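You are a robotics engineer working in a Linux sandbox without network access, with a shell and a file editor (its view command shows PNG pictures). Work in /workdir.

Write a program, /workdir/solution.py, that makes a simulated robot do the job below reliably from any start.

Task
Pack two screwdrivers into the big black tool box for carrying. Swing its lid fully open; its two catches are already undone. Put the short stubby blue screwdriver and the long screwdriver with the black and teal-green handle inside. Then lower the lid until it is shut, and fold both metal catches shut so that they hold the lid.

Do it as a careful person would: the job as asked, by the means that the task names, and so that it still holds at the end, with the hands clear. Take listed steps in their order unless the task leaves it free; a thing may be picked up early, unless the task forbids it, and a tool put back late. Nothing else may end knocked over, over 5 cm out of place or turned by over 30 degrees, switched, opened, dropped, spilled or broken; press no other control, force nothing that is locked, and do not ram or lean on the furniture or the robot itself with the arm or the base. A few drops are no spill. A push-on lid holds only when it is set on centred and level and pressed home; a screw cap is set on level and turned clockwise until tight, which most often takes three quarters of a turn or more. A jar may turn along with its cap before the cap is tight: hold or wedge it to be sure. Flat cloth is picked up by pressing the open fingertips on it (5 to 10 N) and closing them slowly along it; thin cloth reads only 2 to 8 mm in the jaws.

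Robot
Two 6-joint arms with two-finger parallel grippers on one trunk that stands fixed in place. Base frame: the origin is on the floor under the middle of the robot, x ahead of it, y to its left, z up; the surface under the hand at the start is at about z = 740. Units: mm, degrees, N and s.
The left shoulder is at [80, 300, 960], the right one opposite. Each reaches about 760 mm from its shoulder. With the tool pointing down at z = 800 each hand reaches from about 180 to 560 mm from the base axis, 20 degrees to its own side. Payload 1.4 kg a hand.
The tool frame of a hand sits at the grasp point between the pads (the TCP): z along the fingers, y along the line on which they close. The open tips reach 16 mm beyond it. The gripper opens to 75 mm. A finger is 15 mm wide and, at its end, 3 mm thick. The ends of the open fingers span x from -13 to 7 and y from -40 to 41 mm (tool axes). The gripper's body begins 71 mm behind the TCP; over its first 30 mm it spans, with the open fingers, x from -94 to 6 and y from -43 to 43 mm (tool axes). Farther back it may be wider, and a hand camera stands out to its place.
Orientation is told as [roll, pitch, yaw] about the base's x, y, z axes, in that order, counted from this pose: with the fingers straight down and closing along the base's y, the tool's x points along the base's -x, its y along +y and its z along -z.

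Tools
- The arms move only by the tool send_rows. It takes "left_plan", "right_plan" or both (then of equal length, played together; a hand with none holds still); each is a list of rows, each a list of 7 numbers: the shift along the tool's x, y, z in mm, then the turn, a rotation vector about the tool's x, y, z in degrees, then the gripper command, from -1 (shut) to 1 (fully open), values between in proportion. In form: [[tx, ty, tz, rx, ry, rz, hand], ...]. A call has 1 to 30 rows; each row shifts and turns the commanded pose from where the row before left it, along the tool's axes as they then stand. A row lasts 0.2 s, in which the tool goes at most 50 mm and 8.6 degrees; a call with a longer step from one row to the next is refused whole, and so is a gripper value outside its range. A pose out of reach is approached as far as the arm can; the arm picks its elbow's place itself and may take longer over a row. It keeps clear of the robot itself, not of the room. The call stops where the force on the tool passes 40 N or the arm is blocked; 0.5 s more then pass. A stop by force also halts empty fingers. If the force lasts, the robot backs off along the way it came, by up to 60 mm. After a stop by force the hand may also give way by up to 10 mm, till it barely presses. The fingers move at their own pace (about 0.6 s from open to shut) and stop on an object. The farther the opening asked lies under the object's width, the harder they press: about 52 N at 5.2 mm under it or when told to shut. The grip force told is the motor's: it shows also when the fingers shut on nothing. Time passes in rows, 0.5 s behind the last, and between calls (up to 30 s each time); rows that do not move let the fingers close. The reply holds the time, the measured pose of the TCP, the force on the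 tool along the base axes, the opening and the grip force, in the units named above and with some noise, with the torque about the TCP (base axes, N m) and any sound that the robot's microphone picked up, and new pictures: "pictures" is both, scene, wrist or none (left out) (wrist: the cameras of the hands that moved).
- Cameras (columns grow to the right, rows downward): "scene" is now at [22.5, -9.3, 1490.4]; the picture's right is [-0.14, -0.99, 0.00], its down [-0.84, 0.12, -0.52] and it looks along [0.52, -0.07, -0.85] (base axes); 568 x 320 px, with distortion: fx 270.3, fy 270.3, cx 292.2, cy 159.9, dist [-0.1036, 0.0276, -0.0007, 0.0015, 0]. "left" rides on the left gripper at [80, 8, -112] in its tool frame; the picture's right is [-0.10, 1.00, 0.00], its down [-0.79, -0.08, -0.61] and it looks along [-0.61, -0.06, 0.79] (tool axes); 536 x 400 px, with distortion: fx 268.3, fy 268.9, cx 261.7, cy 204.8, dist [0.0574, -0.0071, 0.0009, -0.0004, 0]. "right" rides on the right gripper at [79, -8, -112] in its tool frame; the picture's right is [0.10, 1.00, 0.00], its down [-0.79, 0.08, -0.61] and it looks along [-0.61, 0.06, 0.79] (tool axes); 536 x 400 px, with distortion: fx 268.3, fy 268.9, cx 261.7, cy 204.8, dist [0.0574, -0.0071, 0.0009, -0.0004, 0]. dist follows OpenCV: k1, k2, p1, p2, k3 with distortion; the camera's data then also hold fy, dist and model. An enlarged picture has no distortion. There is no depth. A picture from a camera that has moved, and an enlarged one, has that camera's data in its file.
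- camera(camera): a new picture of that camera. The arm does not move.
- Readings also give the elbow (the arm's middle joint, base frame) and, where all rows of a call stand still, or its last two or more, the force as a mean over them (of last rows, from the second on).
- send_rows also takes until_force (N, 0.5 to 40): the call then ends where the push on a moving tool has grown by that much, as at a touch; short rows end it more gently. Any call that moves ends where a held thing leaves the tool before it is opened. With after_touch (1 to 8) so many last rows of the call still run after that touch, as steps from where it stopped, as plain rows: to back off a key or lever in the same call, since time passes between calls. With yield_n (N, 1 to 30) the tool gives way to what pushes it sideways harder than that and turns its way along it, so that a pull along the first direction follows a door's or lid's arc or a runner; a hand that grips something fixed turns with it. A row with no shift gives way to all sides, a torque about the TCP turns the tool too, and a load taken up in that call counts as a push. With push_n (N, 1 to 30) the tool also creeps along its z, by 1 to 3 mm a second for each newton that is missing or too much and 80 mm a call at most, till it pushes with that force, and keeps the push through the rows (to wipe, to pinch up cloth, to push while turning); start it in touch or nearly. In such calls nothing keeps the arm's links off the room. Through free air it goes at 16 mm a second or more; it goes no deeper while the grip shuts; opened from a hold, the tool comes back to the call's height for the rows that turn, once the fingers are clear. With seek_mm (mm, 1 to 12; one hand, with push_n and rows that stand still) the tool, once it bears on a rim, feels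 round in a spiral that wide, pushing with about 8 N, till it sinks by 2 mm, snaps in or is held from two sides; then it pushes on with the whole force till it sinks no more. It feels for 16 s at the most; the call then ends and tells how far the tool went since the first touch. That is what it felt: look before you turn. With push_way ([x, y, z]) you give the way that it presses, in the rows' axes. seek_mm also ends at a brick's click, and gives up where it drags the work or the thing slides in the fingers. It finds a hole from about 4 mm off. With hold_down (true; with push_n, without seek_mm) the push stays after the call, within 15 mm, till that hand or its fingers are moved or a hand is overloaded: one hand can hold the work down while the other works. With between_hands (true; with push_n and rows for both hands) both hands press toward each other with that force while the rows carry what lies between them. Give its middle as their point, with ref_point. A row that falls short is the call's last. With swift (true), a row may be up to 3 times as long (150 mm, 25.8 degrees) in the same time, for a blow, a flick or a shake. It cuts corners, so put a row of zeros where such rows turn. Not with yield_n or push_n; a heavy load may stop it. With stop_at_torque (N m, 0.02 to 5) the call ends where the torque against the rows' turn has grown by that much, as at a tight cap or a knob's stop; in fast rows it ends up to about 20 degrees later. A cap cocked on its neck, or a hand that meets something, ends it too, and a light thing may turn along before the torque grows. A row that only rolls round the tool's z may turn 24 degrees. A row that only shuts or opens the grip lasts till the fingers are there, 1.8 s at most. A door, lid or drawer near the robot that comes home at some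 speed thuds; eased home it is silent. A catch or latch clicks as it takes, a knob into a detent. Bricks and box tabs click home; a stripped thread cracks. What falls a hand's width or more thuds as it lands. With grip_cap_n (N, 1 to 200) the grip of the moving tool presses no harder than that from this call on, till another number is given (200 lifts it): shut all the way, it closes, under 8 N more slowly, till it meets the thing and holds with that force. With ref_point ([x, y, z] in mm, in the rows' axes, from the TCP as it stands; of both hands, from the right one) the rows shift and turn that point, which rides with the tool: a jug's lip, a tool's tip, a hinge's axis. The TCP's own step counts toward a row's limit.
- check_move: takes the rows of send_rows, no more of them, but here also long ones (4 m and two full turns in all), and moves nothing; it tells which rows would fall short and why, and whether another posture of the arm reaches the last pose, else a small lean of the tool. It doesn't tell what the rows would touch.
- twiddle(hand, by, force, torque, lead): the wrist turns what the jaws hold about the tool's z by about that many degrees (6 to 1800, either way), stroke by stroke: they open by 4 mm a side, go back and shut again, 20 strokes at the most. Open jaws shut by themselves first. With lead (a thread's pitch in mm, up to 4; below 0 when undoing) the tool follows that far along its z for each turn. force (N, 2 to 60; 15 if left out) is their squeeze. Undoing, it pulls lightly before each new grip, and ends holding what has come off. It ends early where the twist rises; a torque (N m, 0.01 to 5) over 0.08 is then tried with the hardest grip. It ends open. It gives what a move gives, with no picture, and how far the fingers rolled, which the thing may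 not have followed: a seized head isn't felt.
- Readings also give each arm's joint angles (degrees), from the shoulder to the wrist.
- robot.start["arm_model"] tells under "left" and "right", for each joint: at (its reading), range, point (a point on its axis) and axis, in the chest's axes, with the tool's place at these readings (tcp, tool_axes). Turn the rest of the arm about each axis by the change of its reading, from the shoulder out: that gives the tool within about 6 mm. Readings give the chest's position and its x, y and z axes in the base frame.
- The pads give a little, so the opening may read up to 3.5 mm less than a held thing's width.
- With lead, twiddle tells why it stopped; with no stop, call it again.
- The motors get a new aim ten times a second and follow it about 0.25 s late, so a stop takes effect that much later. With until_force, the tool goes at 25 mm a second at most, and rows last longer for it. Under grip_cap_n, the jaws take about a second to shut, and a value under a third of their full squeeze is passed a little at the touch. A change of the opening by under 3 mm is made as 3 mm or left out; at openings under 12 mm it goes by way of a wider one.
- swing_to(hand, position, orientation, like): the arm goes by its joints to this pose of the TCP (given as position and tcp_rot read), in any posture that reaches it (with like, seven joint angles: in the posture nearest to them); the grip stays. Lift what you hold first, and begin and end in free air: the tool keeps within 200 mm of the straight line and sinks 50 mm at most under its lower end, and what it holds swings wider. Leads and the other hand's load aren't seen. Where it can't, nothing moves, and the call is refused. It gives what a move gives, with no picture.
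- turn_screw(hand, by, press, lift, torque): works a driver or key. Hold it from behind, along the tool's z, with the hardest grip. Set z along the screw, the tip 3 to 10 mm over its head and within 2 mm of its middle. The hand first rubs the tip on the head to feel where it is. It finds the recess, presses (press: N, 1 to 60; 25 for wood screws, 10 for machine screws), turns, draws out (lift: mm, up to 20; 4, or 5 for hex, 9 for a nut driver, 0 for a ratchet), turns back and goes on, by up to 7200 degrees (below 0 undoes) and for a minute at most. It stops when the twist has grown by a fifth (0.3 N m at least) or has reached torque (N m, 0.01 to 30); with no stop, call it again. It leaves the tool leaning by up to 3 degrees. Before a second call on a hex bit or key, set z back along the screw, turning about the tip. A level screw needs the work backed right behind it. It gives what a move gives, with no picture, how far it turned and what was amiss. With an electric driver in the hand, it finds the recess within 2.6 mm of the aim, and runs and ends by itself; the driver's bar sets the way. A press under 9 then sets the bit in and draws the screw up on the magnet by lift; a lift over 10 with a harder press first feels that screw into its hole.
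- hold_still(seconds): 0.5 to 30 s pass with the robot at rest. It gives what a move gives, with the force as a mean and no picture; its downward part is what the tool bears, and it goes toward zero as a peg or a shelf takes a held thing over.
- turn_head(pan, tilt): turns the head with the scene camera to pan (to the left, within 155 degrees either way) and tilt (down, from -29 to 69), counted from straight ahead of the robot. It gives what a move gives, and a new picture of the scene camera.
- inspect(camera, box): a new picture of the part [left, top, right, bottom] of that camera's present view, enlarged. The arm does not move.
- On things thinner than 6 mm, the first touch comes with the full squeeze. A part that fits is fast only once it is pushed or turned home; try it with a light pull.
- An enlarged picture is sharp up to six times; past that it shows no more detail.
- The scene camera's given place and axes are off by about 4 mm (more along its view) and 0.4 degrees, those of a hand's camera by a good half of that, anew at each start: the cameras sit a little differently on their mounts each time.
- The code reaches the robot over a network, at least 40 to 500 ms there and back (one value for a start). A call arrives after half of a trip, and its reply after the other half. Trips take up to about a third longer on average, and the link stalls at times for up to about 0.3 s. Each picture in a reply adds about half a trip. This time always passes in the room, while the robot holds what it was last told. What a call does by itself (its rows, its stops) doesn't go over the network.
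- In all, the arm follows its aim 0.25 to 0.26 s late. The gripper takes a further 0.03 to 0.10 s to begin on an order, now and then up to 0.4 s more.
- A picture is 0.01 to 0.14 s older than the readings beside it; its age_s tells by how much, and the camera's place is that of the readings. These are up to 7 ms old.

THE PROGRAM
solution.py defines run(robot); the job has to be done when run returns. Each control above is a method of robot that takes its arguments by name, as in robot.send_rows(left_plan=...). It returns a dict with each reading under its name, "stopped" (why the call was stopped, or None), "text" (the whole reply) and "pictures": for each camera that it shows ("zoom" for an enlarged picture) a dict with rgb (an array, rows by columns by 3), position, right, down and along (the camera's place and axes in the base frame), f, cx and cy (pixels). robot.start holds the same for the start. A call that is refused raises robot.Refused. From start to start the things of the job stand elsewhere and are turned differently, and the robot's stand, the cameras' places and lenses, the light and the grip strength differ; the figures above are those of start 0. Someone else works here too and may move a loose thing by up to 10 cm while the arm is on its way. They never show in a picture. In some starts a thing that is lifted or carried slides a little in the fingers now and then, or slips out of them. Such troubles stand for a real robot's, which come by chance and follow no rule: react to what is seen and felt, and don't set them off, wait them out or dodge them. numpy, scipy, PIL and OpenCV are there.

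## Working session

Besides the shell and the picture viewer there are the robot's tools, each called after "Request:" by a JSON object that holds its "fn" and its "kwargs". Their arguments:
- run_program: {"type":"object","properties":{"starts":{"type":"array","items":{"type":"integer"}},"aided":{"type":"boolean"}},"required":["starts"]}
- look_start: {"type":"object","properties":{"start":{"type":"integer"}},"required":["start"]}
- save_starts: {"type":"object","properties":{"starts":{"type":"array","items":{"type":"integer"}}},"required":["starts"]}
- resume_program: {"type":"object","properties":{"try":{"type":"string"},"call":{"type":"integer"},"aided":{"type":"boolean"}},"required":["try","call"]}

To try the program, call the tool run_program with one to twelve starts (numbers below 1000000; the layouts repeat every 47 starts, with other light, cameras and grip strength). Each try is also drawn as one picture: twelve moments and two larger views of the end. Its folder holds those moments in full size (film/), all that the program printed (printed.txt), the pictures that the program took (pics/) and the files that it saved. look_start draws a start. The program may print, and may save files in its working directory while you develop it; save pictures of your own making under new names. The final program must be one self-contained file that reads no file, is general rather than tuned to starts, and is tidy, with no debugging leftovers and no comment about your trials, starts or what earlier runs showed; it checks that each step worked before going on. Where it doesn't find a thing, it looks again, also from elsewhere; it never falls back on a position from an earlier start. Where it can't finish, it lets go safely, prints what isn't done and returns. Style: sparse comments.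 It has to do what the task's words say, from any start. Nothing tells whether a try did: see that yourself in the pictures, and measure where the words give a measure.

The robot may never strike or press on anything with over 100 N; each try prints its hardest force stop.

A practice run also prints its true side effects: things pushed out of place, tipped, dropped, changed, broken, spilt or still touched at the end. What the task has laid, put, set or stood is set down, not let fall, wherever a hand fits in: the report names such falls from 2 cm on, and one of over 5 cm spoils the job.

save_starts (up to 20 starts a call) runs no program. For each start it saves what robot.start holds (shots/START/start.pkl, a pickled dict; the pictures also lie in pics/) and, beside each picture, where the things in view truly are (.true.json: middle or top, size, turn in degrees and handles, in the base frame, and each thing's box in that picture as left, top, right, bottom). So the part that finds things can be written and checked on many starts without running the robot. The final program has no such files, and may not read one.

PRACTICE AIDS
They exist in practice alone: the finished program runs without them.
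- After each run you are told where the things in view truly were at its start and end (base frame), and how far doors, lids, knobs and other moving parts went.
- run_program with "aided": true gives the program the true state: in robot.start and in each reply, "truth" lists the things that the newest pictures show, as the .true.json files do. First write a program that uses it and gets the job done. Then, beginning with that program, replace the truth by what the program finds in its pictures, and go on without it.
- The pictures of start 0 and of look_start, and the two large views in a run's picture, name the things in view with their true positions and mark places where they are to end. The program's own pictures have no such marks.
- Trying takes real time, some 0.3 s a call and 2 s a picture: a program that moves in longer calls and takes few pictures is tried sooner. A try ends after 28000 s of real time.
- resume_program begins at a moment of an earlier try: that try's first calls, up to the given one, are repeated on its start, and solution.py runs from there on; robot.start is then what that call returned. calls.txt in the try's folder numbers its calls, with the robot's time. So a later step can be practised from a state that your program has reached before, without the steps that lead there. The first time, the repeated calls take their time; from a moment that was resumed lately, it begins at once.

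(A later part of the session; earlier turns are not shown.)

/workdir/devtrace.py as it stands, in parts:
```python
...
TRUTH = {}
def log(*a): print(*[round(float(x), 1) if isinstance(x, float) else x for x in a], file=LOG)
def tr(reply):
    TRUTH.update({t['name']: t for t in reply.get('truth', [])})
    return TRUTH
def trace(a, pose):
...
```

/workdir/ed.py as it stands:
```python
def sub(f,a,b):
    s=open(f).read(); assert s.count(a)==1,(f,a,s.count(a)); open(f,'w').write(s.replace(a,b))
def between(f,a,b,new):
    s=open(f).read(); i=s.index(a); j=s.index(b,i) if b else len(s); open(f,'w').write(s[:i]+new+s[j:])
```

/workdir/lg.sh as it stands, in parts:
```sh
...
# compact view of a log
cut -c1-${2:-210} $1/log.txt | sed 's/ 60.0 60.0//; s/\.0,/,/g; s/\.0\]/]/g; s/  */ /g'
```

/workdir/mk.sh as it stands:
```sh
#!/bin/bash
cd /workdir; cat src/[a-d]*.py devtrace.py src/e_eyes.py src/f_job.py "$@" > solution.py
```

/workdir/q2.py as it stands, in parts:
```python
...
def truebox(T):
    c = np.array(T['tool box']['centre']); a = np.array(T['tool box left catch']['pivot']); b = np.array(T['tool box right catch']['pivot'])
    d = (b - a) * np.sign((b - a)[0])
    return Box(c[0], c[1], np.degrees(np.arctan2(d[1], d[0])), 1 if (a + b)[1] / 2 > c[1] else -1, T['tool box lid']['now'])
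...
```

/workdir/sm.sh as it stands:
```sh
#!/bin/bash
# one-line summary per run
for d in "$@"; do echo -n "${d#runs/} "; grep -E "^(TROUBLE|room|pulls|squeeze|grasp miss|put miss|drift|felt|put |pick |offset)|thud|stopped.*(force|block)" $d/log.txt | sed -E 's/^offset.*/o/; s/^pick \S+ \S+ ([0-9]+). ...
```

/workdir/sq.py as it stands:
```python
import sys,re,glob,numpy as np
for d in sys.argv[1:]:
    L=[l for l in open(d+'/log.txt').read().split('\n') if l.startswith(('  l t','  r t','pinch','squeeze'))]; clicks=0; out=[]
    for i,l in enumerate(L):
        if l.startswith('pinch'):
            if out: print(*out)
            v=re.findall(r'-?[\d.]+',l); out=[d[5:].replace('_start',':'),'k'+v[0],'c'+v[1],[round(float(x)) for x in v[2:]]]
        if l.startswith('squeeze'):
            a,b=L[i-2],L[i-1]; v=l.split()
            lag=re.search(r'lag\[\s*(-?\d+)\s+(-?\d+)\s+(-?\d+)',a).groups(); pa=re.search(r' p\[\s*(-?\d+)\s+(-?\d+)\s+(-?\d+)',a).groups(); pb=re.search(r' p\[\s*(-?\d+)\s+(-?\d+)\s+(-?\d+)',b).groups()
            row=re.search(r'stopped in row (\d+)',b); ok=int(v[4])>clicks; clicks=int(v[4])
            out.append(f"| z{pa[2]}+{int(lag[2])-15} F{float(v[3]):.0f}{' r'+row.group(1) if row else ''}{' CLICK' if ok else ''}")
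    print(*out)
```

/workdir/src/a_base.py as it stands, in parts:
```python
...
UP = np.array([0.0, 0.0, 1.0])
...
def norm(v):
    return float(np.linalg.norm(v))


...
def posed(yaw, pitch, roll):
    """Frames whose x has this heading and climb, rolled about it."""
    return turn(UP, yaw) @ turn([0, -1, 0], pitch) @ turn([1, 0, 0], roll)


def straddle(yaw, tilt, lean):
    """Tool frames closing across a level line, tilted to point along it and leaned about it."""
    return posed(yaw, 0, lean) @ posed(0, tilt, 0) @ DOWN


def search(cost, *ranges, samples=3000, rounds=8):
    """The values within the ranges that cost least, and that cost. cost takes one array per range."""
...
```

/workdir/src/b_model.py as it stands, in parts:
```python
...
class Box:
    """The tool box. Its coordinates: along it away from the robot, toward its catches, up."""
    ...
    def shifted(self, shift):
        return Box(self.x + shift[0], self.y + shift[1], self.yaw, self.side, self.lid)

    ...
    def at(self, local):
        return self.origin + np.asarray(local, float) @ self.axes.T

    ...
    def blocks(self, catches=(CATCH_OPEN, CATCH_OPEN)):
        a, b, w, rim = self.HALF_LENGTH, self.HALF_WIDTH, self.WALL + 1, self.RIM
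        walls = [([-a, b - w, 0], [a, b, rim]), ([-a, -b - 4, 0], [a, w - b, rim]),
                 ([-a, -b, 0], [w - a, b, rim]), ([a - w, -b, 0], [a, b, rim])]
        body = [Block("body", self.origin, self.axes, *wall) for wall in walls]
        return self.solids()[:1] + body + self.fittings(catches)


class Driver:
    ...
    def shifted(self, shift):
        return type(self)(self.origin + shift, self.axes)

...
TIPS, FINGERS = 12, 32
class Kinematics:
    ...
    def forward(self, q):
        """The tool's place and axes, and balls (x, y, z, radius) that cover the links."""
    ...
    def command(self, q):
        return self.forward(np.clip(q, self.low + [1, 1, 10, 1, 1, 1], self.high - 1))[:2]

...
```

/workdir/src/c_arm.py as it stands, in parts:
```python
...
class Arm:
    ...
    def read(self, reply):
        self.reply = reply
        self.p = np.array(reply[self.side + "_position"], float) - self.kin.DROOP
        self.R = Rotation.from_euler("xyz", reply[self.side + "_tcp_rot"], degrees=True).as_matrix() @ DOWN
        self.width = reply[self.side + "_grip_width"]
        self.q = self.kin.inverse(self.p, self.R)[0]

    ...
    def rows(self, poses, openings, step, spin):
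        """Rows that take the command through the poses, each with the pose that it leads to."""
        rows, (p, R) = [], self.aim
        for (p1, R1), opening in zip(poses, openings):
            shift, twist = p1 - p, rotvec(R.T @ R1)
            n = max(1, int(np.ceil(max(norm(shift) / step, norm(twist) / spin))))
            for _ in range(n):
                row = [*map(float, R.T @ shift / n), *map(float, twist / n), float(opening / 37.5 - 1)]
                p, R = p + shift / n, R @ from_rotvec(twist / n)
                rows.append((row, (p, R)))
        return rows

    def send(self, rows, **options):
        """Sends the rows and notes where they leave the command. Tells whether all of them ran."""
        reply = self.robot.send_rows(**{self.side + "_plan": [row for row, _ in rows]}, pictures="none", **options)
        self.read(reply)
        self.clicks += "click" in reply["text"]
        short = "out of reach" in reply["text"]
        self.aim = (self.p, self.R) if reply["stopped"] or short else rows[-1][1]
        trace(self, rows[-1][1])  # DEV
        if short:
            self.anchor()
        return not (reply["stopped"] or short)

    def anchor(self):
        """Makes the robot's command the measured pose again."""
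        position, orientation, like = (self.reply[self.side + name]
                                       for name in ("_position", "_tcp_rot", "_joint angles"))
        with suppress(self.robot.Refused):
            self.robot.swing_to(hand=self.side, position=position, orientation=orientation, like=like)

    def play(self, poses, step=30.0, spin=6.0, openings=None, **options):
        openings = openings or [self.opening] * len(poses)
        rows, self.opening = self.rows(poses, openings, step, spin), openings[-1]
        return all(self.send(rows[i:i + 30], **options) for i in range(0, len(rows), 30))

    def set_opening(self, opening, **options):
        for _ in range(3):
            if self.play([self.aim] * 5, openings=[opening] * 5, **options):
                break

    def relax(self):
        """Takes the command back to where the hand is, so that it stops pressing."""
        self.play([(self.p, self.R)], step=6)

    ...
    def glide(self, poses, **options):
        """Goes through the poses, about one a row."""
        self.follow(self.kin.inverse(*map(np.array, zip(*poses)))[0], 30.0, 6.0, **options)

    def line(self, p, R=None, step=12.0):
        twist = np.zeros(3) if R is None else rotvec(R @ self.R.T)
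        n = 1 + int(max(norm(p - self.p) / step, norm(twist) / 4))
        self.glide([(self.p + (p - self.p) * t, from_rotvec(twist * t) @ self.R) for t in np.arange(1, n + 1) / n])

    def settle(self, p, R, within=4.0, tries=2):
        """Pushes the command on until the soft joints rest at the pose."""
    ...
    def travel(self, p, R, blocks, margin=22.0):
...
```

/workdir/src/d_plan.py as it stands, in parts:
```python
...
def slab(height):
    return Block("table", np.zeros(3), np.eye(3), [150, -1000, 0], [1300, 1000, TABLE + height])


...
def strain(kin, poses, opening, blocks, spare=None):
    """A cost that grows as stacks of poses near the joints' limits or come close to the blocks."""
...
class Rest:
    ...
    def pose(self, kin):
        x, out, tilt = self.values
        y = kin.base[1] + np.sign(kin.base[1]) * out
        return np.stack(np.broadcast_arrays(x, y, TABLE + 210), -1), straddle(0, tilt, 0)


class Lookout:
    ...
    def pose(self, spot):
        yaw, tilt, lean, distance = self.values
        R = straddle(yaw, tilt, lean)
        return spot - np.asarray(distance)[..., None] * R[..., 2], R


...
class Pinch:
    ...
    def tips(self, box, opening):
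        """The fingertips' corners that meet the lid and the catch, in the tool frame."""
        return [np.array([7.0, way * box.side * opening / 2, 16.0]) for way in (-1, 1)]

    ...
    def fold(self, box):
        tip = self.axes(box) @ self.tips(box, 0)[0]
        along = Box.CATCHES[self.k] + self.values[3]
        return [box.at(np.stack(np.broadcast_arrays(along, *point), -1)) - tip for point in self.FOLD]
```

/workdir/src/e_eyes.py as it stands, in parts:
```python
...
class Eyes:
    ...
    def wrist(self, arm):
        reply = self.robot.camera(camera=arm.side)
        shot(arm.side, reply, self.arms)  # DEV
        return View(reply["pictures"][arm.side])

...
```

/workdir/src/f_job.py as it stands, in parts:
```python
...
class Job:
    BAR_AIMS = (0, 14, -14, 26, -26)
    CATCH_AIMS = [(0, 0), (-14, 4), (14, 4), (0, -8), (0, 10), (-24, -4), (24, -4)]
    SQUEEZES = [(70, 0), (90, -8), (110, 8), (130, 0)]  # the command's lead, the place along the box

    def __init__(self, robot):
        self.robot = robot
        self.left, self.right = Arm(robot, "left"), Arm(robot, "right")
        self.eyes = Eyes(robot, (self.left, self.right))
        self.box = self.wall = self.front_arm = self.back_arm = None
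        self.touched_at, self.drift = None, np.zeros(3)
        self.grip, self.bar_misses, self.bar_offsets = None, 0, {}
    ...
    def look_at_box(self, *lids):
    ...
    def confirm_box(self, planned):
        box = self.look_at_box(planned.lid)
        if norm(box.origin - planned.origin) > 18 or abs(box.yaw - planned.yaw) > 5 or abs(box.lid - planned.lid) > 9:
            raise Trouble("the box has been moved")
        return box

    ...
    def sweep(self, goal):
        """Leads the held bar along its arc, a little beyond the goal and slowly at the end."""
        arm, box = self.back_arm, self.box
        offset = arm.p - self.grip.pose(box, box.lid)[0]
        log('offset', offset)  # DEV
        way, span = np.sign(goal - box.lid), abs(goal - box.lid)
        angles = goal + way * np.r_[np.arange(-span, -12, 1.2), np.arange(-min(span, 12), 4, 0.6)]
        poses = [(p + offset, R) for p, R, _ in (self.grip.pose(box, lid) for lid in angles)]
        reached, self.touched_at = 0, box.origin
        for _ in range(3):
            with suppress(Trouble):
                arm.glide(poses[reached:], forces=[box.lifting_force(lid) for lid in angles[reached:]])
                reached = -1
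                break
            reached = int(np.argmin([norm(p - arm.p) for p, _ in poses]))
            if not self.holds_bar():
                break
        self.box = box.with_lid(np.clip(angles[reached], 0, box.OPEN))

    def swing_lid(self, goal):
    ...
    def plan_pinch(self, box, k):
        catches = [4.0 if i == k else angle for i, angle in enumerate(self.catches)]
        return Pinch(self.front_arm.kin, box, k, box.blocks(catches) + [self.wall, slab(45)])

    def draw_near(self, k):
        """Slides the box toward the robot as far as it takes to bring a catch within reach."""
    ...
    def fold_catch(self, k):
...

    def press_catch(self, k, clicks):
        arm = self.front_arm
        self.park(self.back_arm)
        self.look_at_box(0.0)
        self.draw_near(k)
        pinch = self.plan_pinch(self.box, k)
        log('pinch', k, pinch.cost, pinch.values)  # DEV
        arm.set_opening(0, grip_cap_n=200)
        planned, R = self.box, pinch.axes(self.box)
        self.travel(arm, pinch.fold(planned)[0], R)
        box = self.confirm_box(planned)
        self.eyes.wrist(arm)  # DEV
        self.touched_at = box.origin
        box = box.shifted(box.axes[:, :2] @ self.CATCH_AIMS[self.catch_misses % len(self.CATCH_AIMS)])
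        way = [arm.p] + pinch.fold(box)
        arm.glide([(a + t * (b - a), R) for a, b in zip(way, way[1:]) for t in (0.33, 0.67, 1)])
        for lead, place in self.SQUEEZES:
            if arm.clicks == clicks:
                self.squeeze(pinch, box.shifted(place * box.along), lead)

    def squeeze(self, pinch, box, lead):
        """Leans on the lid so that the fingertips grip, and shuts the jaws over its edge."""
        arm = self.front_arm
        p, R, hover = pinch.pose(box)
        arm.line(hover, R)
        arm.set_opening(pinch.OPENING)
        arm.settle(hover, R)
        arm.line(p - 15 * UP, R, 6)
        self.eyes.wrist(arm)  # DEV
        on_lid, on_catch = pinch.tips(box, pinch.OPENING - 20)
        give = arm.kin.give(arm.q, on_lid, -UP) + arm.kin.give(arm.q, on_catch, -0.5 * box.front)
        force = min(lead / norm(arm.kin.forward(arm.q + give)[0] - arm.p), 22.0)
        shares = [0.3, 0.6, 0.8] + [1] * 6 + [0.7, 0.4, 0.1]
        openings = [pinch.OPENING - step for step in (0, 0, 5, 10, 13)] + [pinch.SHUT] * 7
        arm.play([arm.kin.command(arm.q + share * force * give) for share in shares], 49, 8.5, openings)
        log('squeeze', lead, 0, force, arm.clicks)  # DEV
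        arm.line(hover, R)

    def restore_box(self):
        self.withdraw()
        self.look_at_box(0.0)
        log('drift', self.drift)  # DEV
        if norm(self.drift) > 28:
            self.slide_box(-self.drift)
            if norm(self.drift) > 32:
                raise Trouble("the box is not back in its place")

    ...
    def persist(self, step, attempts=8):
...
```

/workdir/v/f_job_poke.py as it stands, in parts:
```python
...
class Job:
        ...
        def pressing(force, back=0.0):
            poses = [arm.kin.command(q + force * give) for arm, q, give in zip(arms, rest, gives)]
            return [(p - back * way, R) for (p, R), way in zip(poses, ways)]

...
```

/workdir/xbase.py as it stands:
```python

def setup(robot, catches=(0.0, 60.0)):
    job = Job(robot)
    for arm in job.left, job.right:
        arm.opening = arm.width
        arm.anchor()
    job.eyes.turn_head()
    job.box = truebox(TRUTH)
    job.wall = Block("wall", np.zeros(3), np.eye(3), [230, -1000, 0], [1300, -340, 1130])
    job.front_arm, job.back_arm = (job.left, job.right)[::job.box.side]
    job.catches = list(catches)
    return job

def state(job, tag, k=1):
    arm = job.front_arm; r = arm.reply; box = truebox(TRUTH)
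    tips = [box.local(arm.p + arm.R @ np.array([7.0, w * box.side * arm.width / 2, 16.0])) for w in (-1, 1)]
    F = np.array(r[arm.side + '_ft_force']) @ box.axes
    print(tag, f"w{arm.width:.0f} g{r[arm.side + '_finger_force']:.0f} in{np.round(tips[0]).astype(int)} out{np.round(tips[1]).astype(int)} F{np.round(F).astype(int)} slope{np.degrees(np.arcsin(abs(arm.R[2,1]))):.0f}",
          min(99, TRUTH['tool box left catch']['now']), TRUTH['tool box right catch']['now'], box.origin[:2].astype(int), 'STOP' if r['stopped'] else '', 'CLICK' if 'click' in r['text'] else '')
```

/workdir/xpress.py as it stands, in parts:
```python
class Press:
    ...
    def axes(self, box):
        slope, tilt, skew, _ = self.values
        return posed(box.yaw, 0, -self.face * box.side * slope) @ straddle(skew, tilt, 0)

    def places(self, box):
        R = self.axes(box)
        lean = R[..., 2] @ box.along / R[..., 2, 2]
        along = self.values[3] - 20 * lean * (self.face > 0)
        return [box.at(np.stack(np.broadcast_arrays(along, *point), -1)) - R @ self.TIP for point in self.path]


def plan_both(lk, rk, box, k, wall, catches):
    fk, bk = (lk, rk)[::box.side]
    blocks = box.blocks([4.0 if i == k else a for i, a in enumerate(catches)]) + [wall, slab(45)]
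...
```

```bash
cd /workdir && ./sm.sh runs/045*; python sq.py runs/045_start11[45]; for r in 114 115; do sed -n '/^pinch 0/,$p' runs/045_start$r/log.txt | grep -E "^(pinch|squeeze|   seen|  . t)" | grep -B2 -E "^(squeeze|pinch)" | grep -v "^--" | sed -E 's/; the commanded pose is now the measured one//g; s/stopped in row ([0-9]+) \([a-z]+ hand\): (the held thing left the tool)? ?/S\1 /g; s/  */ /g' | cut -c1-140 | head -36; done
```

```text
045_start111 o o pick12 gz8 put0 pz-6 pick0 gz4 put2 pz-10 o THUD278 s70:1 s70:2 drift [-0 -5 0 ] 
045_start112 o pick0 gz0 put0 pz-5 pick1 gz3 put1 pz-3 o THUD249 s70:1 s70:2 drift [-5 5 0 ] 
045_start113 o pick9 gz-1 put4 pz4 pick0 gz-0 put7 pz-5 o s70:1 s70:2 drift [-0 -5 0 ] 
045_start114 o pick0 gz-1 put0 pz-2 pick0 gz0 put2 pz-7 o THUD246 s70:1 s70:1 s90:1 s110:1 s130:1 <catch does not click> s70:1 s90:1 s110:2 drift [ 5 16 0 ] 
045_start115 o pick0 gz-0 put0 pz0 pick0 gz-3 put1 pz0 o THUD274 s70:1 s70:1 s90:1 s110:1 s130:1 <catch does not click> s70:1 s90:1 s110:1 s130:1 <catch does not click> pull60 s70:1 s90:2 drift [-56 30 0 ] 
045_start116 o pick0 gz-0 put1 pz4 pick3 gz6 put3 pz-2 o THUD261 s70:1 s70:2 drift [ 8 14 0 ] 
045:114 k0 c0.0 [38, 0, 0, -10] | z883+2 F18 CLICK
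045:114 k1 c1.5 [40, 38, 1, -10] | z884+5 F7 | z884+6 F9 | z884+6 F10 | z884+6 F13
045:114 k1 c1.7 [42, 39, 2, -10] | z882+5 F7 | z882+5 F9 | z882+6 F10 CLICK
045:115 k0 c0.0 [38, 0, 0, -10] | z887+5 F20 CLICK
045:115 k1 c1.4 [39, 37, 1, -10] | z894+15 F7 r7 | z894+14 F9 r6 | z894+14 F11 | z894+14 F13
045:115 k1 c1.7 [41, 38, 2, -11] | z892+14 F7 | z892+14 F9 | z892+14 F11 | z892+14 F13
045:115 k1 c0.9 [39, 29, 0, -10] | z891+12 F8 | z892+12 F11 CLICK
pinch 0 0.0 [ 38. -0.5 -0.1 -10. ]
 r t282.6 p[462 -46 883] lag[ 3 -2 17] F[ 1 -2 4] w75.0 box [579.0, 61.0] -1.0 -0.0 10.7 60.0 
 r t285.7 p[466 -37 898] lag[ 5 9 21] F[6 0 4] w23.9 box [580.0, 67.0] -2.0 -0.0 0.0 60.0 heard: click
squeeze 70 0 18.4 1
 r t287.3 p[461 -61 923] lag[-3 1 -5] F[-2 0 -2] w23.5 box [580.0, 67.0] -2.0 -0.0 0.0 60.0 
 seen box [576.3 67.7] -2.0 0.0 45 [18, 45, 45] ERR [-3.7 0.7] -0.2 0.0
pinch 1 1.5 [39.5 37.6 1.4 -9.7]
 r t306.6 p[671 -48 884] lag[ 5 -4 20] F[-5 -2 2] w75.0 box [580.0, 67.0] -2.0 -0.0 0.0 11.5 
 r t310.1 p[675 -44 900] lag[ 8 4 22] F[-10 -2 1] w23.7 box [581.0, 69.0] -1.0 -0.0 0.0 4.3 
squeeze 70 0 6.8 1
 r t318.2 p[663 -48 884] lag[ 6 -3 21] F[-2 -2 2] w75.0 box [581.0, 69.0] -1.0 -0.0 0.0 4.3 
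 r t321.6 p[662 -36 899] lag[ 3 11 23] F[-9 -2 1] w23.9 box [582.0, 71.0] -1.0 -0.0 0.0 4.3 
squeeze 90 0 8.8 1
 r t328.9 p[680 -48 884] lag[ 6 -3 21] F[1 0 2] w74.3 box [582.0, 71.0] -1.0 -0.0 0.0 4.3 
 r t332.2 p[681 -39 899] lag[ 6 7 25] F[-12 -2 1] w23.7 box [583.0, 74.0] -1.0 -0.0 0.0 4.3 
squeeze 110 0 10.5 1
 r t340.2 p[671 -48 884] lag[ 6 -4 21] F[ 1 -1 2] w75.0 box [583.0, 74.0] -1.0 -0.0 0.0 4.3 
 r t343.5 p[667 -32 900] lag[ 2 15 27] F[-10 -2 1] w23.9 box [584.0, 76.0] 0.0 -0.0 0.0 4.3 
squeeze 130 0 12.6 1
 r t345.2 p[668 -61 920] lag[ -1 3 -11] F[ 0 2 -2] w23.7 box [584.0, 76.0] 0.0 -0.0 0.0 4.3 
 seen box [579.6 76.5] -0.4 0.0 43 [23, 43, 43] ERR [-4.4 0.5] -0.2 0.0
pinch 1 1.7 [ 41.8 38.9 2.2 -10.4]
 r t363.2 p[662 -42 882] lag[ 5 -3 20] F[-3 -1 2] w75.0 box [584.0, 76.0] 0.0 -0.0 0.0 4.3 
 r t366.6 p[661 -30 898] lag[ 2 11 22] F[-11 -2 2] w24.6 box [584.0, 76.0] 0.0 -0.0 0.0 4.3 
squeeze 70 0 6.7 1
 r t374.7 p[654 -42 882] lag[ 6 -3 20] F[-3 -2 4] w75.0 box [584.0, 76.0] 0.0 -0.0 0.0 4.3 
 r t378.0 p[653 -27 898] lag[ 3 14 24] F[-3 0 2] w24.4 box [584.0, 77.0] 0.0 -0.0 0.0 4.3 
squeeze 90 0 8.7 1
 r t386.2 p[670 -40 882] lag[ 5 -1 21] F[-3 -2 3] w74.8 box [584.0, 77.0] 0.0 -0.0 0.0 4.3 
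 r t389.5 p[665 -25 898] lag[ 0 14 25] F[-14 -3 1] w24.4 box [585.0, 79.0] 0.0 -0.0 0.0 0.0 heard: click
squeeze 110 0 10.4 2
pinch 0 0.0 [ 38.1 0.2 0.1 -10.1]
 r t316.1 p[465 -93 887] lag[ 3 -3 20] F[ 0 -2 5] w74.6 box [576.0, 11.0] -1.0 -0.0 4.2 60.0 
 r t320.1 p[466 -86 901] lag[ 3 7 21] F[-5 -1 2] w24.4 box [576.0, 14.0] -2.0 -0.0 0.0 60.0 heard: click
squeeze 70 0 19.7 1
 r t322.0 p[ 465 -106 919] lag[-2 3 -9] F[ 0 0 -3] w24.2 box [576.0, 14.0] -2.0 -0.0 0.0 60.0 
 seen box [578.6 19.5] -1.6 0.0 40 [24, 40, 40] ERR [2.6 5.5] 0.5 0.0
pinch 1 1.4 [ 38.6 36.8 1.1 -10.4]
 r t344.8 p[676 -94 894] lag[ 8 -2 30] F[-2 -1 4] w75.0 box [576.0, 15.0] -2.0 -0.0 0.0 13.6 
 r t348.5 p[680 -83 914] lag[ 7 10 26] F[-2 0 0] w23.8 box [577.0, 18.0] -1.0 -0.0 0.0 4.3 S7 S7 
squeeze 70 0 7.0 1
 r t359.5 p[669 -91 894] lag[10 1 29] F[0 0 4] w74.8 box [577.0, 18.0] -1.0 -0.0 0.0 4.3 
 r t363.1 p[671 -81 916] lag[ 6 9 30] F[-2 -1 0] w23.5 box [578.0, 20.0] -1.0 -0.0 0.0 4.3 S6 S6 
squeeze 90 0 9.0 1
 r t374.9 p[686 -93 894] lag[10 -1 29] F[8 0 3] w75.0 box [578.0, 20.0] -1.0 -0.0 0.0 4.3 
 r t379.1 p[684 -86 909] lag[ 2 5 25] F[-15 -1 2] w24.2 box [578.0, 23.0] 0.0 -0.0 0.0 4.3 
squeeze 110 0 10.8 1
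 r t389.9 p[677 -92 894] lag[ 9 0 29] F[ 4 -1 4] w75.0 box [578.0, 23.0] 0.0 -0.0 0.0 4.3 
 r t394.0 p[676 -80 910] lag[ 5 10 28] F[4 2 5] w24.0 box [579.0, 25.0] 0.0 -0.0 0.0 4.3 
squeeze 130 0 12.9 1
 r t395.9 p[ 667 -111 915] lag[ -5 1 -16] F[-3 -1 -1] w23.8 box [579.0, 25.0] 0.0 -0.0 0.0 4.3 
 seen box [581.7 30.2] 0.2 0.0 43 [17, 42, 43] ERR [2.7 5.2] 0.2 0.0
pinch 1 1.7 [ 40.8 38.3 2.4 -10.6]
 r t419.7 p[668 -86 892] lag[ 8 -3 29] F[ 0 -1 5] w75.0 box [579.0, 26.0] 0.0 -0.0 0.0 4.3 
 r t423.9 p[668 -80 908] lag[ 4 5 23] F[-4 -1 3] w24.0 box [579.0, 28.0] 0.0 -0.0 0.0 4.3 
squeeze 70 0 7.0 1
 r t435.0 p[661 -86 892] lag[ 9 -3 29] F[ 3 -2 6] w74.8 box [580.0, 28.0] 0.0 -0.0 0.0 4.3 
 r t439.2 p[658 -75 908] lag[ 1 9 24] F[-7 -1 3] w24.9 box [580.0, 30.0] 1.0 -0.0 0.0 4.3 
squeeze 90 0 9.0 1
 r t450.8 p[677 -87 892] lag[ 9 -4 29] F[ 1 -2 5] w75.0 box [580.0, 30.0] 1.0 -0.0 0.0 4.3 
 r t455.1 p[676 -80 909] lag[ 4 6 27] F[8 2 4] w23.8 box [581.0, 31.0] 1.0 -0.0 0.0 4.3 
squeeze 110 0 10.8 1
 r t465.1 p[669 -87 892] lag[ 9 -4 29] F[-1 -2 5] w75.0 box [581.0, 32.0] 1.0 -0.0 0.0 4.3 
 r t469.3 p[663 -73 908] lag[ 0 13 28] F[-13 -2 2] w23.8 box [582.0, 33.0] 1.0 -0.0 0.0 4.3 
squeeze 130 0 12.9 1
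 l t525.7 p[298 353 948] lag[ 1 -1 -3] F[4 0 2] w36.3 box [524.0, 33.0] 1.0 -0.0 0.0 4.3 
 seen box [528.2 36. ] 1.3 0.0 47 [47, 45, 45] ERR [4.2 3. ] -0.3 0.0
```

```bash
cd /workdir && grep " 322.0 " runs/045_start115/calls.txt; grep " 287.3 " runs/045_start114/calls.txt; cat > x.py <<'EOF'

def both(job, front, back, openings):
    plan = {}
    for a, poses, o in zip((job.front_arm, job.back_arm), (front, back), (openings, [0] * len(openings))):
        rows = a.rows(poses, o, 49, 8.5)
        assert len(rows) == len(poses), len(rows)
        plan[a.side + '_plan'] = [r for r, _ in rows]; a.aim = rows[-1][1]; a.opening = o[-1]
    r = job.robot.send_rows(pictures="none", **plan); tr(r)
    for a in job.left, job.right:
        a.read(r)
        if r['stopped']: a.aim = a.p, a.R
    job.front_arm.clicks += 'click' in r['text']
    if r['stopped']: print(r['stopped'])

def run(robot):
    job = setup(robot); arm, back = job.front_arm, job.back_arm
    job.SQUEEZES = []
    job.persist(lambda: job.fold_catch(1), 1)
    box = truebox(TRUTH)
    pinch = job.plan_pinch(box, 1)
    plan = plan_both(job.left.kin, job.right.kin, box, 1, job.wall, job.catches)[1]
    back.set_opening(0, grip_cap_n=200)
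    R, way = plan.axes(box), plan.places(box)
    job.travel(back, way[0], R)
    back.line(way[1], R)
    def squeeze(box, L, P):
        p, R, hover = pinch.pose(box)
        arm.line(hover, R); arm.set_opening(pinch.OPENING)
        arm.settle(hover, R); arm.line(p - 15 * UP, R, 6)
        on_lid, on_catch = pinch.tips(box, pinch.OPENING - 20)
        give = L * arm.kin.give(arm.q, on_lid, -UP) + P * arm.kin.give(arm.q, on_catch, -box.front)
        gb = P * back.kin.give(back.q, Press.TIP, box.front); q, qb = arm.q, back.q
        print('== L', L, 'P', P)
        def go(shares, openings): both(job, [arm.kin.command(q + s * give) for s in shares], [back.kin.command(qb + s * gb) for s in shares], openings)
        go([0.25, 0.45, 0.65, 0.85, 1, 1], [75, 75, 70, 65, 62, 62]); state(job, '  lean')
        go([1] * 2, [36] * 2); state(job, '  36')
        if arm.reply['stopped']: arm.line(hover, R); return
        go([1] * 2, [24] * 2); state(job, '  24')
        if not arm.reply['stopped']: go([0.8, 0.6, 0.4, 0.2, 0], [24] * 5)
        arm.line(hover, R)
    for L, P in (6, 6), (6, 10), (6, 14), (6, 18):
        if not arm.clicks: squeeze(truebox(TRUTH), L, P)
EOF
./mk.sh xbase.py xpress.py x.py
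```

```text
110 322.0 s send_rows
104 287.3 s send_rows
```

Request:
{"fn": "resume_program", "kwargs": {"try": "runs/045_start115", "call": 110, "aided": true}}

```text
start 115: the program ran to its end; ended at 404 s after 37 calls; force stops 0; side effects: none; picture: runs/046_start115/film.png
truly, at the start (base frame, mm): tool box lid middle [576.0, 4.0, 896.0], turned to -0.0 degrees (shut 0.0, open 105.0); stubby screwdriver middle [610.0, -190.0, 755.0], turned 90.0 degrees; tool box middle [576.0, 9.0, 801.0], turned -1.0 degrees; screwdriver middle [476.0, -277.0, 756.0], turned 94.0 degrees; tool box left catch middle [463.0, -115.0, 835.0], turned to 60.0 degrees (shut 0.0, open 60.0); tool box right catch middle [683.0, -121.0, 835.0], turned to 60.0 degrees (shut 0.0, open 60.0); dusting brush middle [405.0, 270.0, 748.0], turned -178.0 degrees; sponge middle [370.0, 370.0, 756.0]; washer middle [440.0, -325.0, 741.0], turned 90.0 degrees; washer bag middle [448.0, -360.0, 748.0]; washer middle [451.0, -337.0, 741.0], turned 90.0 degrees; warranty leaflet middle [385.0, -201.0, 740.0], its own corners [[431.0, -263.0, 740.0], [428.0, -138.0, 740.0], [338.0, -140.0, 740.0], [341.0, -265.0, 741.0]], 100% lying open; fan lead middle [533.0, -322.0, 742.0]; dock cord middle [524.0, 437.0, 746.0]; spray bottle middle [375.0, 525.0, 875.0], turned 110.0 degrees; drive dock middle [606.0, 300.0, 773.0], turned 90.0 degrees
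truly, at the end (base frame, mm): tool box lid middle [578.0, 9.0, 896.0], turned to -0.0 degrees (shut 0.0, open 105.0); tool box middle [578.0, 14.0, 801.0], turned -2.0 degrees; tool box left catch middle [465.0, -92.0, 854.0], turned to 0.0 degrees (shut 0.0, open 60.0); tool box right catch middle [685.0, -98.0, 854.0], turned to 0.0 degrees (shut 0.0, open 60.0); hard drive middle [812.0, 217.0, 753.0], turned 92.0 degrees; drive dock middle [606.0, 300.0, 773.0], turned 90.0 degrees; block battery middle [775.0, -199.0, 753.0], turned 90.0 degrees; speed dial middle [786.0, -246.0, 777.0], turned to 0.0 degrees (shut 0.0, open 270.0); fan tester middle [775.0, -248.0, 758.0], turned 90.0 degrees; processor middle [850.0, -135.0, 746.0], turned 98.0 degrees; chip tray middle [850.0, -135.0, 743.0], turned 98.0 degrees; tester switch middle [788.0, -295.0, 771.0], turned to -10.0 degrees (shut -10.0, open 10.0); hard drive middle [812.0, 354.0, 753.0], turned 87.0 degrees; case fan rotor middle [592.0, -357.0, 753.0], turned to -0.0 degrees (shut 0.0, open 360.0); fan lead middle [533.0, -322.0, 742.0]; case fan middle [592.0, -357.0, 752.0], turned 118.0 degrees
truly, parts that move: tool box lid turns from 0 (shut) to 105 (open) degrees: -0 at the start, -0 to 105 on the way, -0 at the end; tool box left catch turns from 0 (shut) to 60 (open) degrees: 60 at the start, 0 to 60 on the way, 0 at the end; tool box right catch turns from 0 (shut) to 60 (open) degrees: 60 at the start, 0 to 60 on the way, 0 at the end; case fan rotor turns from 0 (shut) to 360 (open) degrees: -0 at the start, -0 to -0 on the way, -0 at the end; speed dial turns from 0 (shut) to 270 (open) degrees: 0 at the start, 0 to 0 on the way, 0 at the end; tester switch turns from -10 (shut) to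 10 (open) degrees: -10 at the start, -10 to -10 on the way, -10 at the end
Hitch: the catch does not click.
== L 6 P 6
  lean w62 g3 in[100  53 165] out[107 106 133] F[3 4 7] slope31 0.0 4.0 [577  15]  
  36 w36 g5 in[102  60 165] out[106  91 146] F[1 3 7] slope31 0.0 4.3 [577  15]  
  24 w25 g4 in[106  70 165] out[109  91 151] F[2 4 8] slope31 0.0 4.3 [577  16]  
== L 6 P 10
  lean w62 g5 in[ 96  50 165] out[103 103 133] F[5 7 6] slope31 0.0 3.8 [577  16]  
  36 w37 g5 in[100  57 165] out[104  89 146] F[5 6 8] slope32 0.0 4.3 [577  15]  
  24 w25 g4 in[102  67 165] out[105  88 152] F[4 8 8] slope32 0.0 4.3 [578  15]  
== L 6 P 14
  lean w63 g6 in[ 93  47 166] out[100 100 133] F[ 0 12  6] slope31 0.0 3.5 [578  15]  
  36 w37 g5 in[ 97  55 166] out[102  86 146] F[ 0 12  8] slope31 0.0 0.0 [578  14]  CLICK
  24 w25 g6 in[100  64 165] out[103  86 152] F[ 0 13  7] slope31 0.0 0.0 [578  14]
```

Request:
{"fn": "resume_program", "kwargs": {"try": "runs/045_start114", "call": 104, "aided": true}}

```text
start 114: the program ran to its end; ended at 328 s after 20 calls; force stops 0; side effects: tool box is still touched; picture: runs/047_start114/film.png
truly, at the start (base frame, mm): tool box lid middle [578.0, 56.0, 896.0], turned to -0.0 degrees (shut 0.0, open 105.0); stubby screwdriver middle [610.0, -140.0, 755.0], turned 90.0 degrees; tool box middle [578.0, 61.0, 801.0], turned 0.0 degrees; screwdriver middle [476.0, -227.0, 756.0], turned 94.0 degrees; tool box left catch middle [467.0, -65.0, 835.0], turned to 60.0 degrees (shut 0.0, open 60.0); tool box right catch middle [687.0, -67.0, 835.0], turned to 60.0 degrees (shut 0.0, open 60.0); dusting brush middle [405.0, 320.0, 748.0], turned -178.0 degrees; washer bag middle [448.0, -310.0, 748.0]; washer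 middle [440.0, -275.0, 741.0], turned 90.0 degrees; washer middle [451.0, -287.0, 741.0], turned 90.0 degrees; sponge middle [370.0, 420.0, 756.0]; fan connector middle [502.0, -335.0, 743.0], turned 173.0 degrees; fan lead middle [533.0, -272.0, 742.0]; warranty leaflet middle [385.0, -151.0, 740.0], its own corners [[431.0, -213.0, 740.0], [428.0, -88.0, 740.0], [338.0, -90.0, 740.0], [341.0, -215.0, 741.0]], 100% lying open; computer middle [479.0, -536.0, 922.0], turned 85.0 degrees; case fan rotor middle [592.0, -307.0, 753.0], turned to -0.0 degrees (shut 0.0, open 360.0)
truly, at the end (base frame, mm): tool box lid middle [581.0, 63.0, 896.0], turned to -0.0 degrees (shut 0.0, open 105.0); tool box middle [581.0, 68.0, 801.0], turned -2.0 degrees; tool box left catch middle [467.0, -38.0, 854.0], turned to 0.0 degrees (shut 0.0, open 60.0); tool box right catch middle [687.0, -45.0, 854.0], turned to 0.0 degrees (shut 0.0, open 60.0); dock switch middle [654.0, 296.0, 767.0], turned to -10.0 degrees (shut -10.0, open 10.0); hard drive middle [812.0, 267.0, 753.0], turned 92.0 degrees; drive dock middle [606.0, 350.0, 773.0], turned 90.0 degrees; block battery middle [775.0, -149.0, 753.0], turned 90.0 degrees; speed dial middle [786.0, -196.0, 777.0], turned to 0.0 degrees (shut 0.0, open 270.0); fan tester middle [775.0, -198.0, 758.0], turned 90.0 degrees; processor middle [850.0, -85.0, 746.0], turned 98.0 degrees; chip tray middle [850.0, -85.0, 743.0], turned 98.0 degrees; tester switch middle [788.0, -245.0, 771.0], turned to -10.0 degrees (shut -10.0, open 10.0); hard drive middle [812.0, 404.0, 753.0], turned 87.0 degrees; fan lead middle [533.0, -272.0, 742.0]; case fan rotor middle [592.0, -307.0, 753.0], turned to -0.0 degrees (shut 0.0, open 360.0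)
truly, parts that move: tool box lid turns from 0 (shut) to 105 (open) degrees: -0 at the start, -0 to 105 on the way, -0 at the end; tool box left catch turns from 0 (shut) to 60 (open) degrees: 60 at the start, 0 to 60 on the way, 0 at the end; tool box right catch turns from 0 (shut) to 60 (open) degrees: 60 at the start, -0 to 60 on the way, 0 at the end; case fan rotor turns from 0 (shut) to 360 (open) degrees: -0 at the start, -0 to -0 on the way, -0 at the end; supply switch turns from -10 (shut) to 10 (open) degrees: -10 at the start, -10 to -10 on the way, -10 at the end; speed dial turns from 0 (shut) to 270 (open) degrees: 0 at the start, 0 to 0 on the way, 0 at the end; tester switch turns from -10 (shut) to 10 (open) degrees: -10 at the start, -10 to -10 on the way, -10 at the end; dock switch turns from -10 (shut) to 10 (open) degrees: -10 at the start, -10 to -10 on the way, -10 at the end
Hitch: the catch does not click.
== L 6 P 6
  lean w63 g3 in[ 95  63 155] out[ 98 109 113] F[10  1  6] slope42 0.0 4.2 [580  67]  
stopped in row 1 (right hand): the held thing left the tool; the commanded pose is now the measured one
  36 w35 g0 in[104  82 160] out[107 108 136] F[-1  2  2] slope42 0.0 -0.0 [581  68] STOP CLICK
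```

```bash
cd /workdir && for r in 111 112 114 115 116; do grep -B3 -A2 "thud" runs/045_start$r/log.txt | grep -E "^  . t" | sed -E 's/ 60.0 60.0//; s/box \[[^]]*\] \S+//; s/  */ /g' | cut -c1-120; echo; done; grep -l thud runs/03[0-5]*/log.txt | wc -l; ls -d runs/03[0-5]* | wc -l
```

```text
 r t260.9 p[ 580 -128 972] lag[ 0 -1 -3] F[-2 -1 -2] w13.6 71.2 
 r t267.6 p[592 -56 964] lag[ -8 2 -15] F[-5 -1 -4] w13.6 34.3 
 r t274.3 p[595 -7 926] lag[-13 -6 -34] F[-9 -7 -7] w13.6 5.2 
 r t278.2 p[596 -2 917] lag[-13 -12 -26] F[-8 -8 -5] w13.6 -0.0 heard: thud
 r t280.1 p[596 -3 916] lag[ 0 -1 -1] F[-8 -7 -3] w13.6 -0.0 

 l t232.6 p[566 169 971] lag[-2 -1 0] F[-3 1 -1] w13.2 70.5 
 l t239.2 p[575 92 962] lag[-11 -11 -10] F[-6 0 -4] w13.2 30.6 
 l t245.8 p[578 46 922] lag[-17 0 -28] F[-6 4 -6] w13.2 1.3 
 l t249.4 p[577 43 919] lag[-17 7 -15] F[-8 5 -2] w13.4 -0.0 heard: thud
 l t251.0 p[577 43 919] lag[0 0 0] F[ 7 -5 4] w13.4 -0.0 

 l t229.7 p[605 193 972] lag[-1 5 -6] F[-3 1 -1] w13.2 74.1 
 l t236.3 p[608 119 966] lag[ -9 -3 -14] F[-6 1 -3] w13.2 36.0 
 l t242.9 p[607 70 931] lag[-14 7 -31] F[-10 6 -8] w13.2 8.2 
 l t246.7 p[606 60 917] lag[-13 9 -28] F[-3 4 -4] w13.2 -0.0 heard: thud
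 l t248.4 p[607 62 915] lag[ 0 1 -2] F[-3 2 0] w13.2 -0.0 

 l t256.9 p[577 141 974] lag[-2 1 0] F[-2 1 0] w13.9 72.2 
 l t263.9 p[576 62 968] lag[-14 -10 -8] F[-6 0 -3] w14.1 32.2 
 l t270.8 p[575 12 930] lag[-18 -3 -26] F[-6 4 -6] w14.1 2.0 
 l t274.7 p[574 9 926] lag[-17 4 -13] F[-9 6 -2] w14.1 -0.0 heard: thud
 l t276.4 p[573 8 926] lag[-1 -1 0] F[ 6 -4 2] w13.9 -0.0 

 l t244.5 p[577 291 968] lag[-2 12 -2] F[-3 4 0] w13.8 79.7 
 l t251.1 p[577 204 972] lag[-14 -10 -1] F[-7 -2 1] w13.8 36.8 
 l t257.7 p[577 146 932] lag[-22 -10 -20] F[-6 0 -3] w14.0 2.6 
 l t261.5 p[578 141 928] lag[-20 -2 -8] F[-10 2 0] w13.8 -0.0 heard: thud
 l t262.9 p[577 141 928] lag[-1 -1 0] F[-1 1 -1] w13.8 -0.0 

7
26
```

```bash
cd /workdir && python - <<'EOF'
from ed import *
f='src/c_arm.py'
between(f, "    def send(self, rows, **options):", "    def anchor(self):", '''    def send(self, plans, **options):
        """Sends arms their rows and notes where these leave the commands. Tells whether all of them ran."""
        count = max(map(len, plans.values()))
        tables = {arm.side + "_plan": [row for row, _ in rows] + [[0] * 6 + rows[-1][0][6:]] * (count - len(rows))
                  for arm, rows in plans.items()}
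        reply = self.robot.send_rows(**tables, pictures="none", **options)
        self.clicks += "click" in reply["text"]
        short = "out of reach" in reply["text"]
        for arm, rows in plans.items():
            arm.read(reply)
            arm.aim = (arm.p, arm.R) if reply["stopped"] or short else rows[-1][1]
            trace(arm, rows[-1][1])  # DEV
            if short:
                arm.anchor()
        return not (reply["stopped"] or short)

''')
sub(f, '''        rows, self.opening = self.rows(poses, openings, step, spin), openings[-1]
        return all(self.send(rows[i:i + 30], **options) for i in range(0, len(rows), 30))''',
'''        rows = self.rows(poses, openings, step, spin)
        return all(self.send({self: rows[i:i + 30]}, **options) for i in range(0, len(rows), 30))''')
sub(f, '''        rows, (p, R) = [], self.aim
''', '''        rows, (p, R), self.opening = [], self.aim, openings[-1]
''')
sub(f, '''    def relax(self):''', '''    def pressing(self, give, shares, openings):
        """Rows that press, from where the arm stands, with these shares of the joints' give."""
        return self.rows([self.kin.command(self.q + share * give) for share in shares], openings, 49, 8.5)

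    def relax(self):''')

f='src/d_plan.py'
s=open(f).read()
s=s.rstrip('\n')+'''


class Brace:
    """How the other hand's shut fingers steady the box from behind, as nearly opposite a catch as they reach."""
    TIP, HEIGHT = np.array([7.0, 0.0, 16.0]), 90.0

    def __init__(self, kin, box, k, blocks):
        def cost(*values):
            slope, tilt, skew, along = self.values = values
            p, R, hover = self.pose(box)
            return (strain(kin, [(p, R), (hover, R)], 0, blocks, {"lid": TIPS, "body": TIPS})
                    + 0.003 * (slope - 52) ** 2 + 0.0003 * tilt ** 2 + 0.01 * skew ** 2
                    + 0.03 * np.abs(along - Box.CATCHES[k]))

        self.values, self.cost = search(cost, (30, 70), (-20, 60), (-20, 20), (-130, 110), samples=1000, rounds=6)

    def pose(self, box):
        slope, tilt, skew, along = self.values
        R = posed(box.yaw, 0, box.side * slope) @ straddle(skew, tilt, 0)
        p = box.at(np.stack(np.broadcast_arrays(along, -Box.HALF_WIDTH, self.HEIGHT), -1)) - R @ self.TIP
        return p, R, p + 15 * UP - 35 * box.front
'''
open(f,'w').write(s)

f='src/f_job.py'
sub(f, "SQUEEZES = [(70, 0), (90, -8), (110, 8), (130, 0)]", "SQUEEZES = [(95, 0), (125, -8), (145, 8)]")
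between(f, "    def press_catch(self, k, clicks):", "    def restore_box(self):", '''    def press_catch(self, k, clicks):
        arm, other = self.front_arm, self.back_arm
        self.look_at_box(0.0)
        self.draw_near(k)
        planned, pinch = self.box, self.plan_pinch(self.box, k)
        brace = Brace(other.kin, planned, k, planned.blocks(self.catches) + [self.wall, slab(45)])
        log('pinch', k, pinch.cost, pinch.values, brace.cost, brace.values)  # DEV
        R, (_, facing, behind) = pinch.axes(planned), brace.pose(planned)
        for hand, pose in (other, (behind, facing)), (arm, (pinch.fold(planned)[0], R)):
            hand.set_opening(0, grip_cap_n=200)
            self.travel(hand, *pose)
        box = self.confirm_box(planned)
        self.eyes.wrist(arm)  # DEV
        self.touched_at = box.origin
        other.line(brace.pose(box)[0] + 4 * box.front, facing, 6)
        box = box.shifted(box.axes[:, :2] @ self.CATCH_AIMS[self.catch_misses % len(self.CATCH_AIMS)])
        way = [arm.p] + pinch.fold(box)
        arm.glide([(a + t * (b - a), R) for a, b in zip(way, way[1:]) for t in (0.33, 0.67, 1)])
        for lead, place in self.SQUEEZES:
            if arm.clicks == clicks:
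                self.squeeze(pinch, box.shifted(place * box.along), lead)
        other.line(behind, facing)

    def squeeze(self, pinch, box, lead):
        """Presses the catch against the bracing hand, one fingertip on the lid, and shuts the jaws over its edge."""
        arm, other = self.front_arm, self.back_arm
        p, R, hover = pinch.pose(box)
        arm.line(hover, R)
        arm.set_opening(pinch.OPENING)
        arm.settle(hover, R)
        arm.line(p - 15 * UP, R, 6)
        self.eyes.wrist(arm)  # DEV
        on_lid, on_catch = pinch.tips(box, pinch.OPENING - 20)
        give = arm.kin.give(arm.q, on_lid, -0.6 * UP) + arm.kin.give(arm.q, on_catch, -box.front)
        force = min(lead / norm(arm.kin.forward(arm.q + give)[0] - arm.p), lead / 7)
        shares = force * np.array([0.25, 0.45, 0.65, 0.85] + [1] * 5 + [0.75, 0.5, 0.25, 0])
        openings = [pinch.OPENING - step for step in (0, 0, 4, 8, 11, 13)] + [pinch.SHUT] * 7
        counter = other.kin.give(other.q, Brace.TIP, box.front)
        arm.send({arm: arm.pressing(give, shares, openings), other: other.pressing(counter, shares, [0] * 13)})
        log('squeeze', lead, 0, force, arm.clicks)  # DEV
        arm.line(hover, R)

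''')
sub(f, "np.arange(-span, -12, 1.2), np.arange(-min(span, 12), 4, 0.6)]", "np.arange(-span, -14, 1.2), np.arange(-min(span, 14), 4, 0.6 if goal else 0.3)]")
EOF
cat > x.py <<'EOF'

def run(robot):
    job = setup(robot, (60., 60.))
    job.drivers = {}
    job.back_arm.set_opening(44); job.leave_bar
    for step in (lambda: job.swing_lid(0.0), lambda: job.fold_catch(0), lambda: job.fold_catch(1), job.restore_box, job.withdraw):
        job.persist(step)
EOF
./mk.sh xbase.py x.py; for r in 112 115; do t=$(grep -B40 "^grip" runs/045_start$r/log.txt | sed -n '/^packed/,$p' | grep -oE "^  . t[0-9.]+" | tail -3); echo $t; grep -n "^packed\|^grip" runs/045_start$r/log.txt | cut -c1-40;  done; sed -n 72,82p runs/045_start112/calls.txt | tr '\n' ';';  sed -n 72,82p runs/045_start115/calls.txt | tr '\n' ';'
```

```text
r t192.8 r t195.6 r t204.9
11:grip 0.6 [ 0.6 42.7 -1.  93.5] 62.0
69:packed [572.2  55.9 759.7] 26 ERR [-6
101:packed [473.9  48.5 735.4] -18 ERR [
104:grip 0.6 [ 0.1 42.3 -0.4 92.8] 62.0
r t583.6 r t584.9 r t586.2
11:grip 0.4 [ 0.7 46.   0.1 95.8] 62.0
69:packed [590.4  17.6 776.1] 9 ERR [-11
104:packed [540.4  70.2 768. ] 6 ERR [-3
108:grip 0.4 [ 1.9 44.5  0.9 95.6] 62.0
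220:grip 0.4 [-0.3 45.   1.1 95.2] 62.0
264:grip 0.5 [ 0.3 43.7  2.7 94.3] 62.0
72 204.9 s send_rows;73 208.1 s send_rows;74 214.7 s send_rows;75 215.7 s send_rows;76 216.7 s send_rows;77 216.8 s inspect;78 217.6 s camera;79 219.1 s send_rows;80 220.9 s send_rows;81 225.9 s send_rows;82 232.6 s send_rows;72 203.9 s send_rows;73 206.1 s send_rows;74 209.6 s send_rows;75 212.3 s send_rows;76 213.7 s send_rows;77 214.1 s camera;78 215.7 s inspect;79 224.5 s send_rows;80 225.8 s send_rows;81 229.4 s send_rows;82 236.5 s send_rows;
```

```bash
cd /workdir && ./mk.sh && python -c "import ast;ast.parse(open('solution.py').read())" && sed -i 's/for i,l in enumerate(L):/L=[l for i,l in enumerate(L) if not (i>0 and i+1<len(L) and L[i+1].startswith("squeeze") and l[:3]!=L[i-1][:3])]\n    for i,l in enumerate(L):/' sq.py
```

```text
(no output)
```

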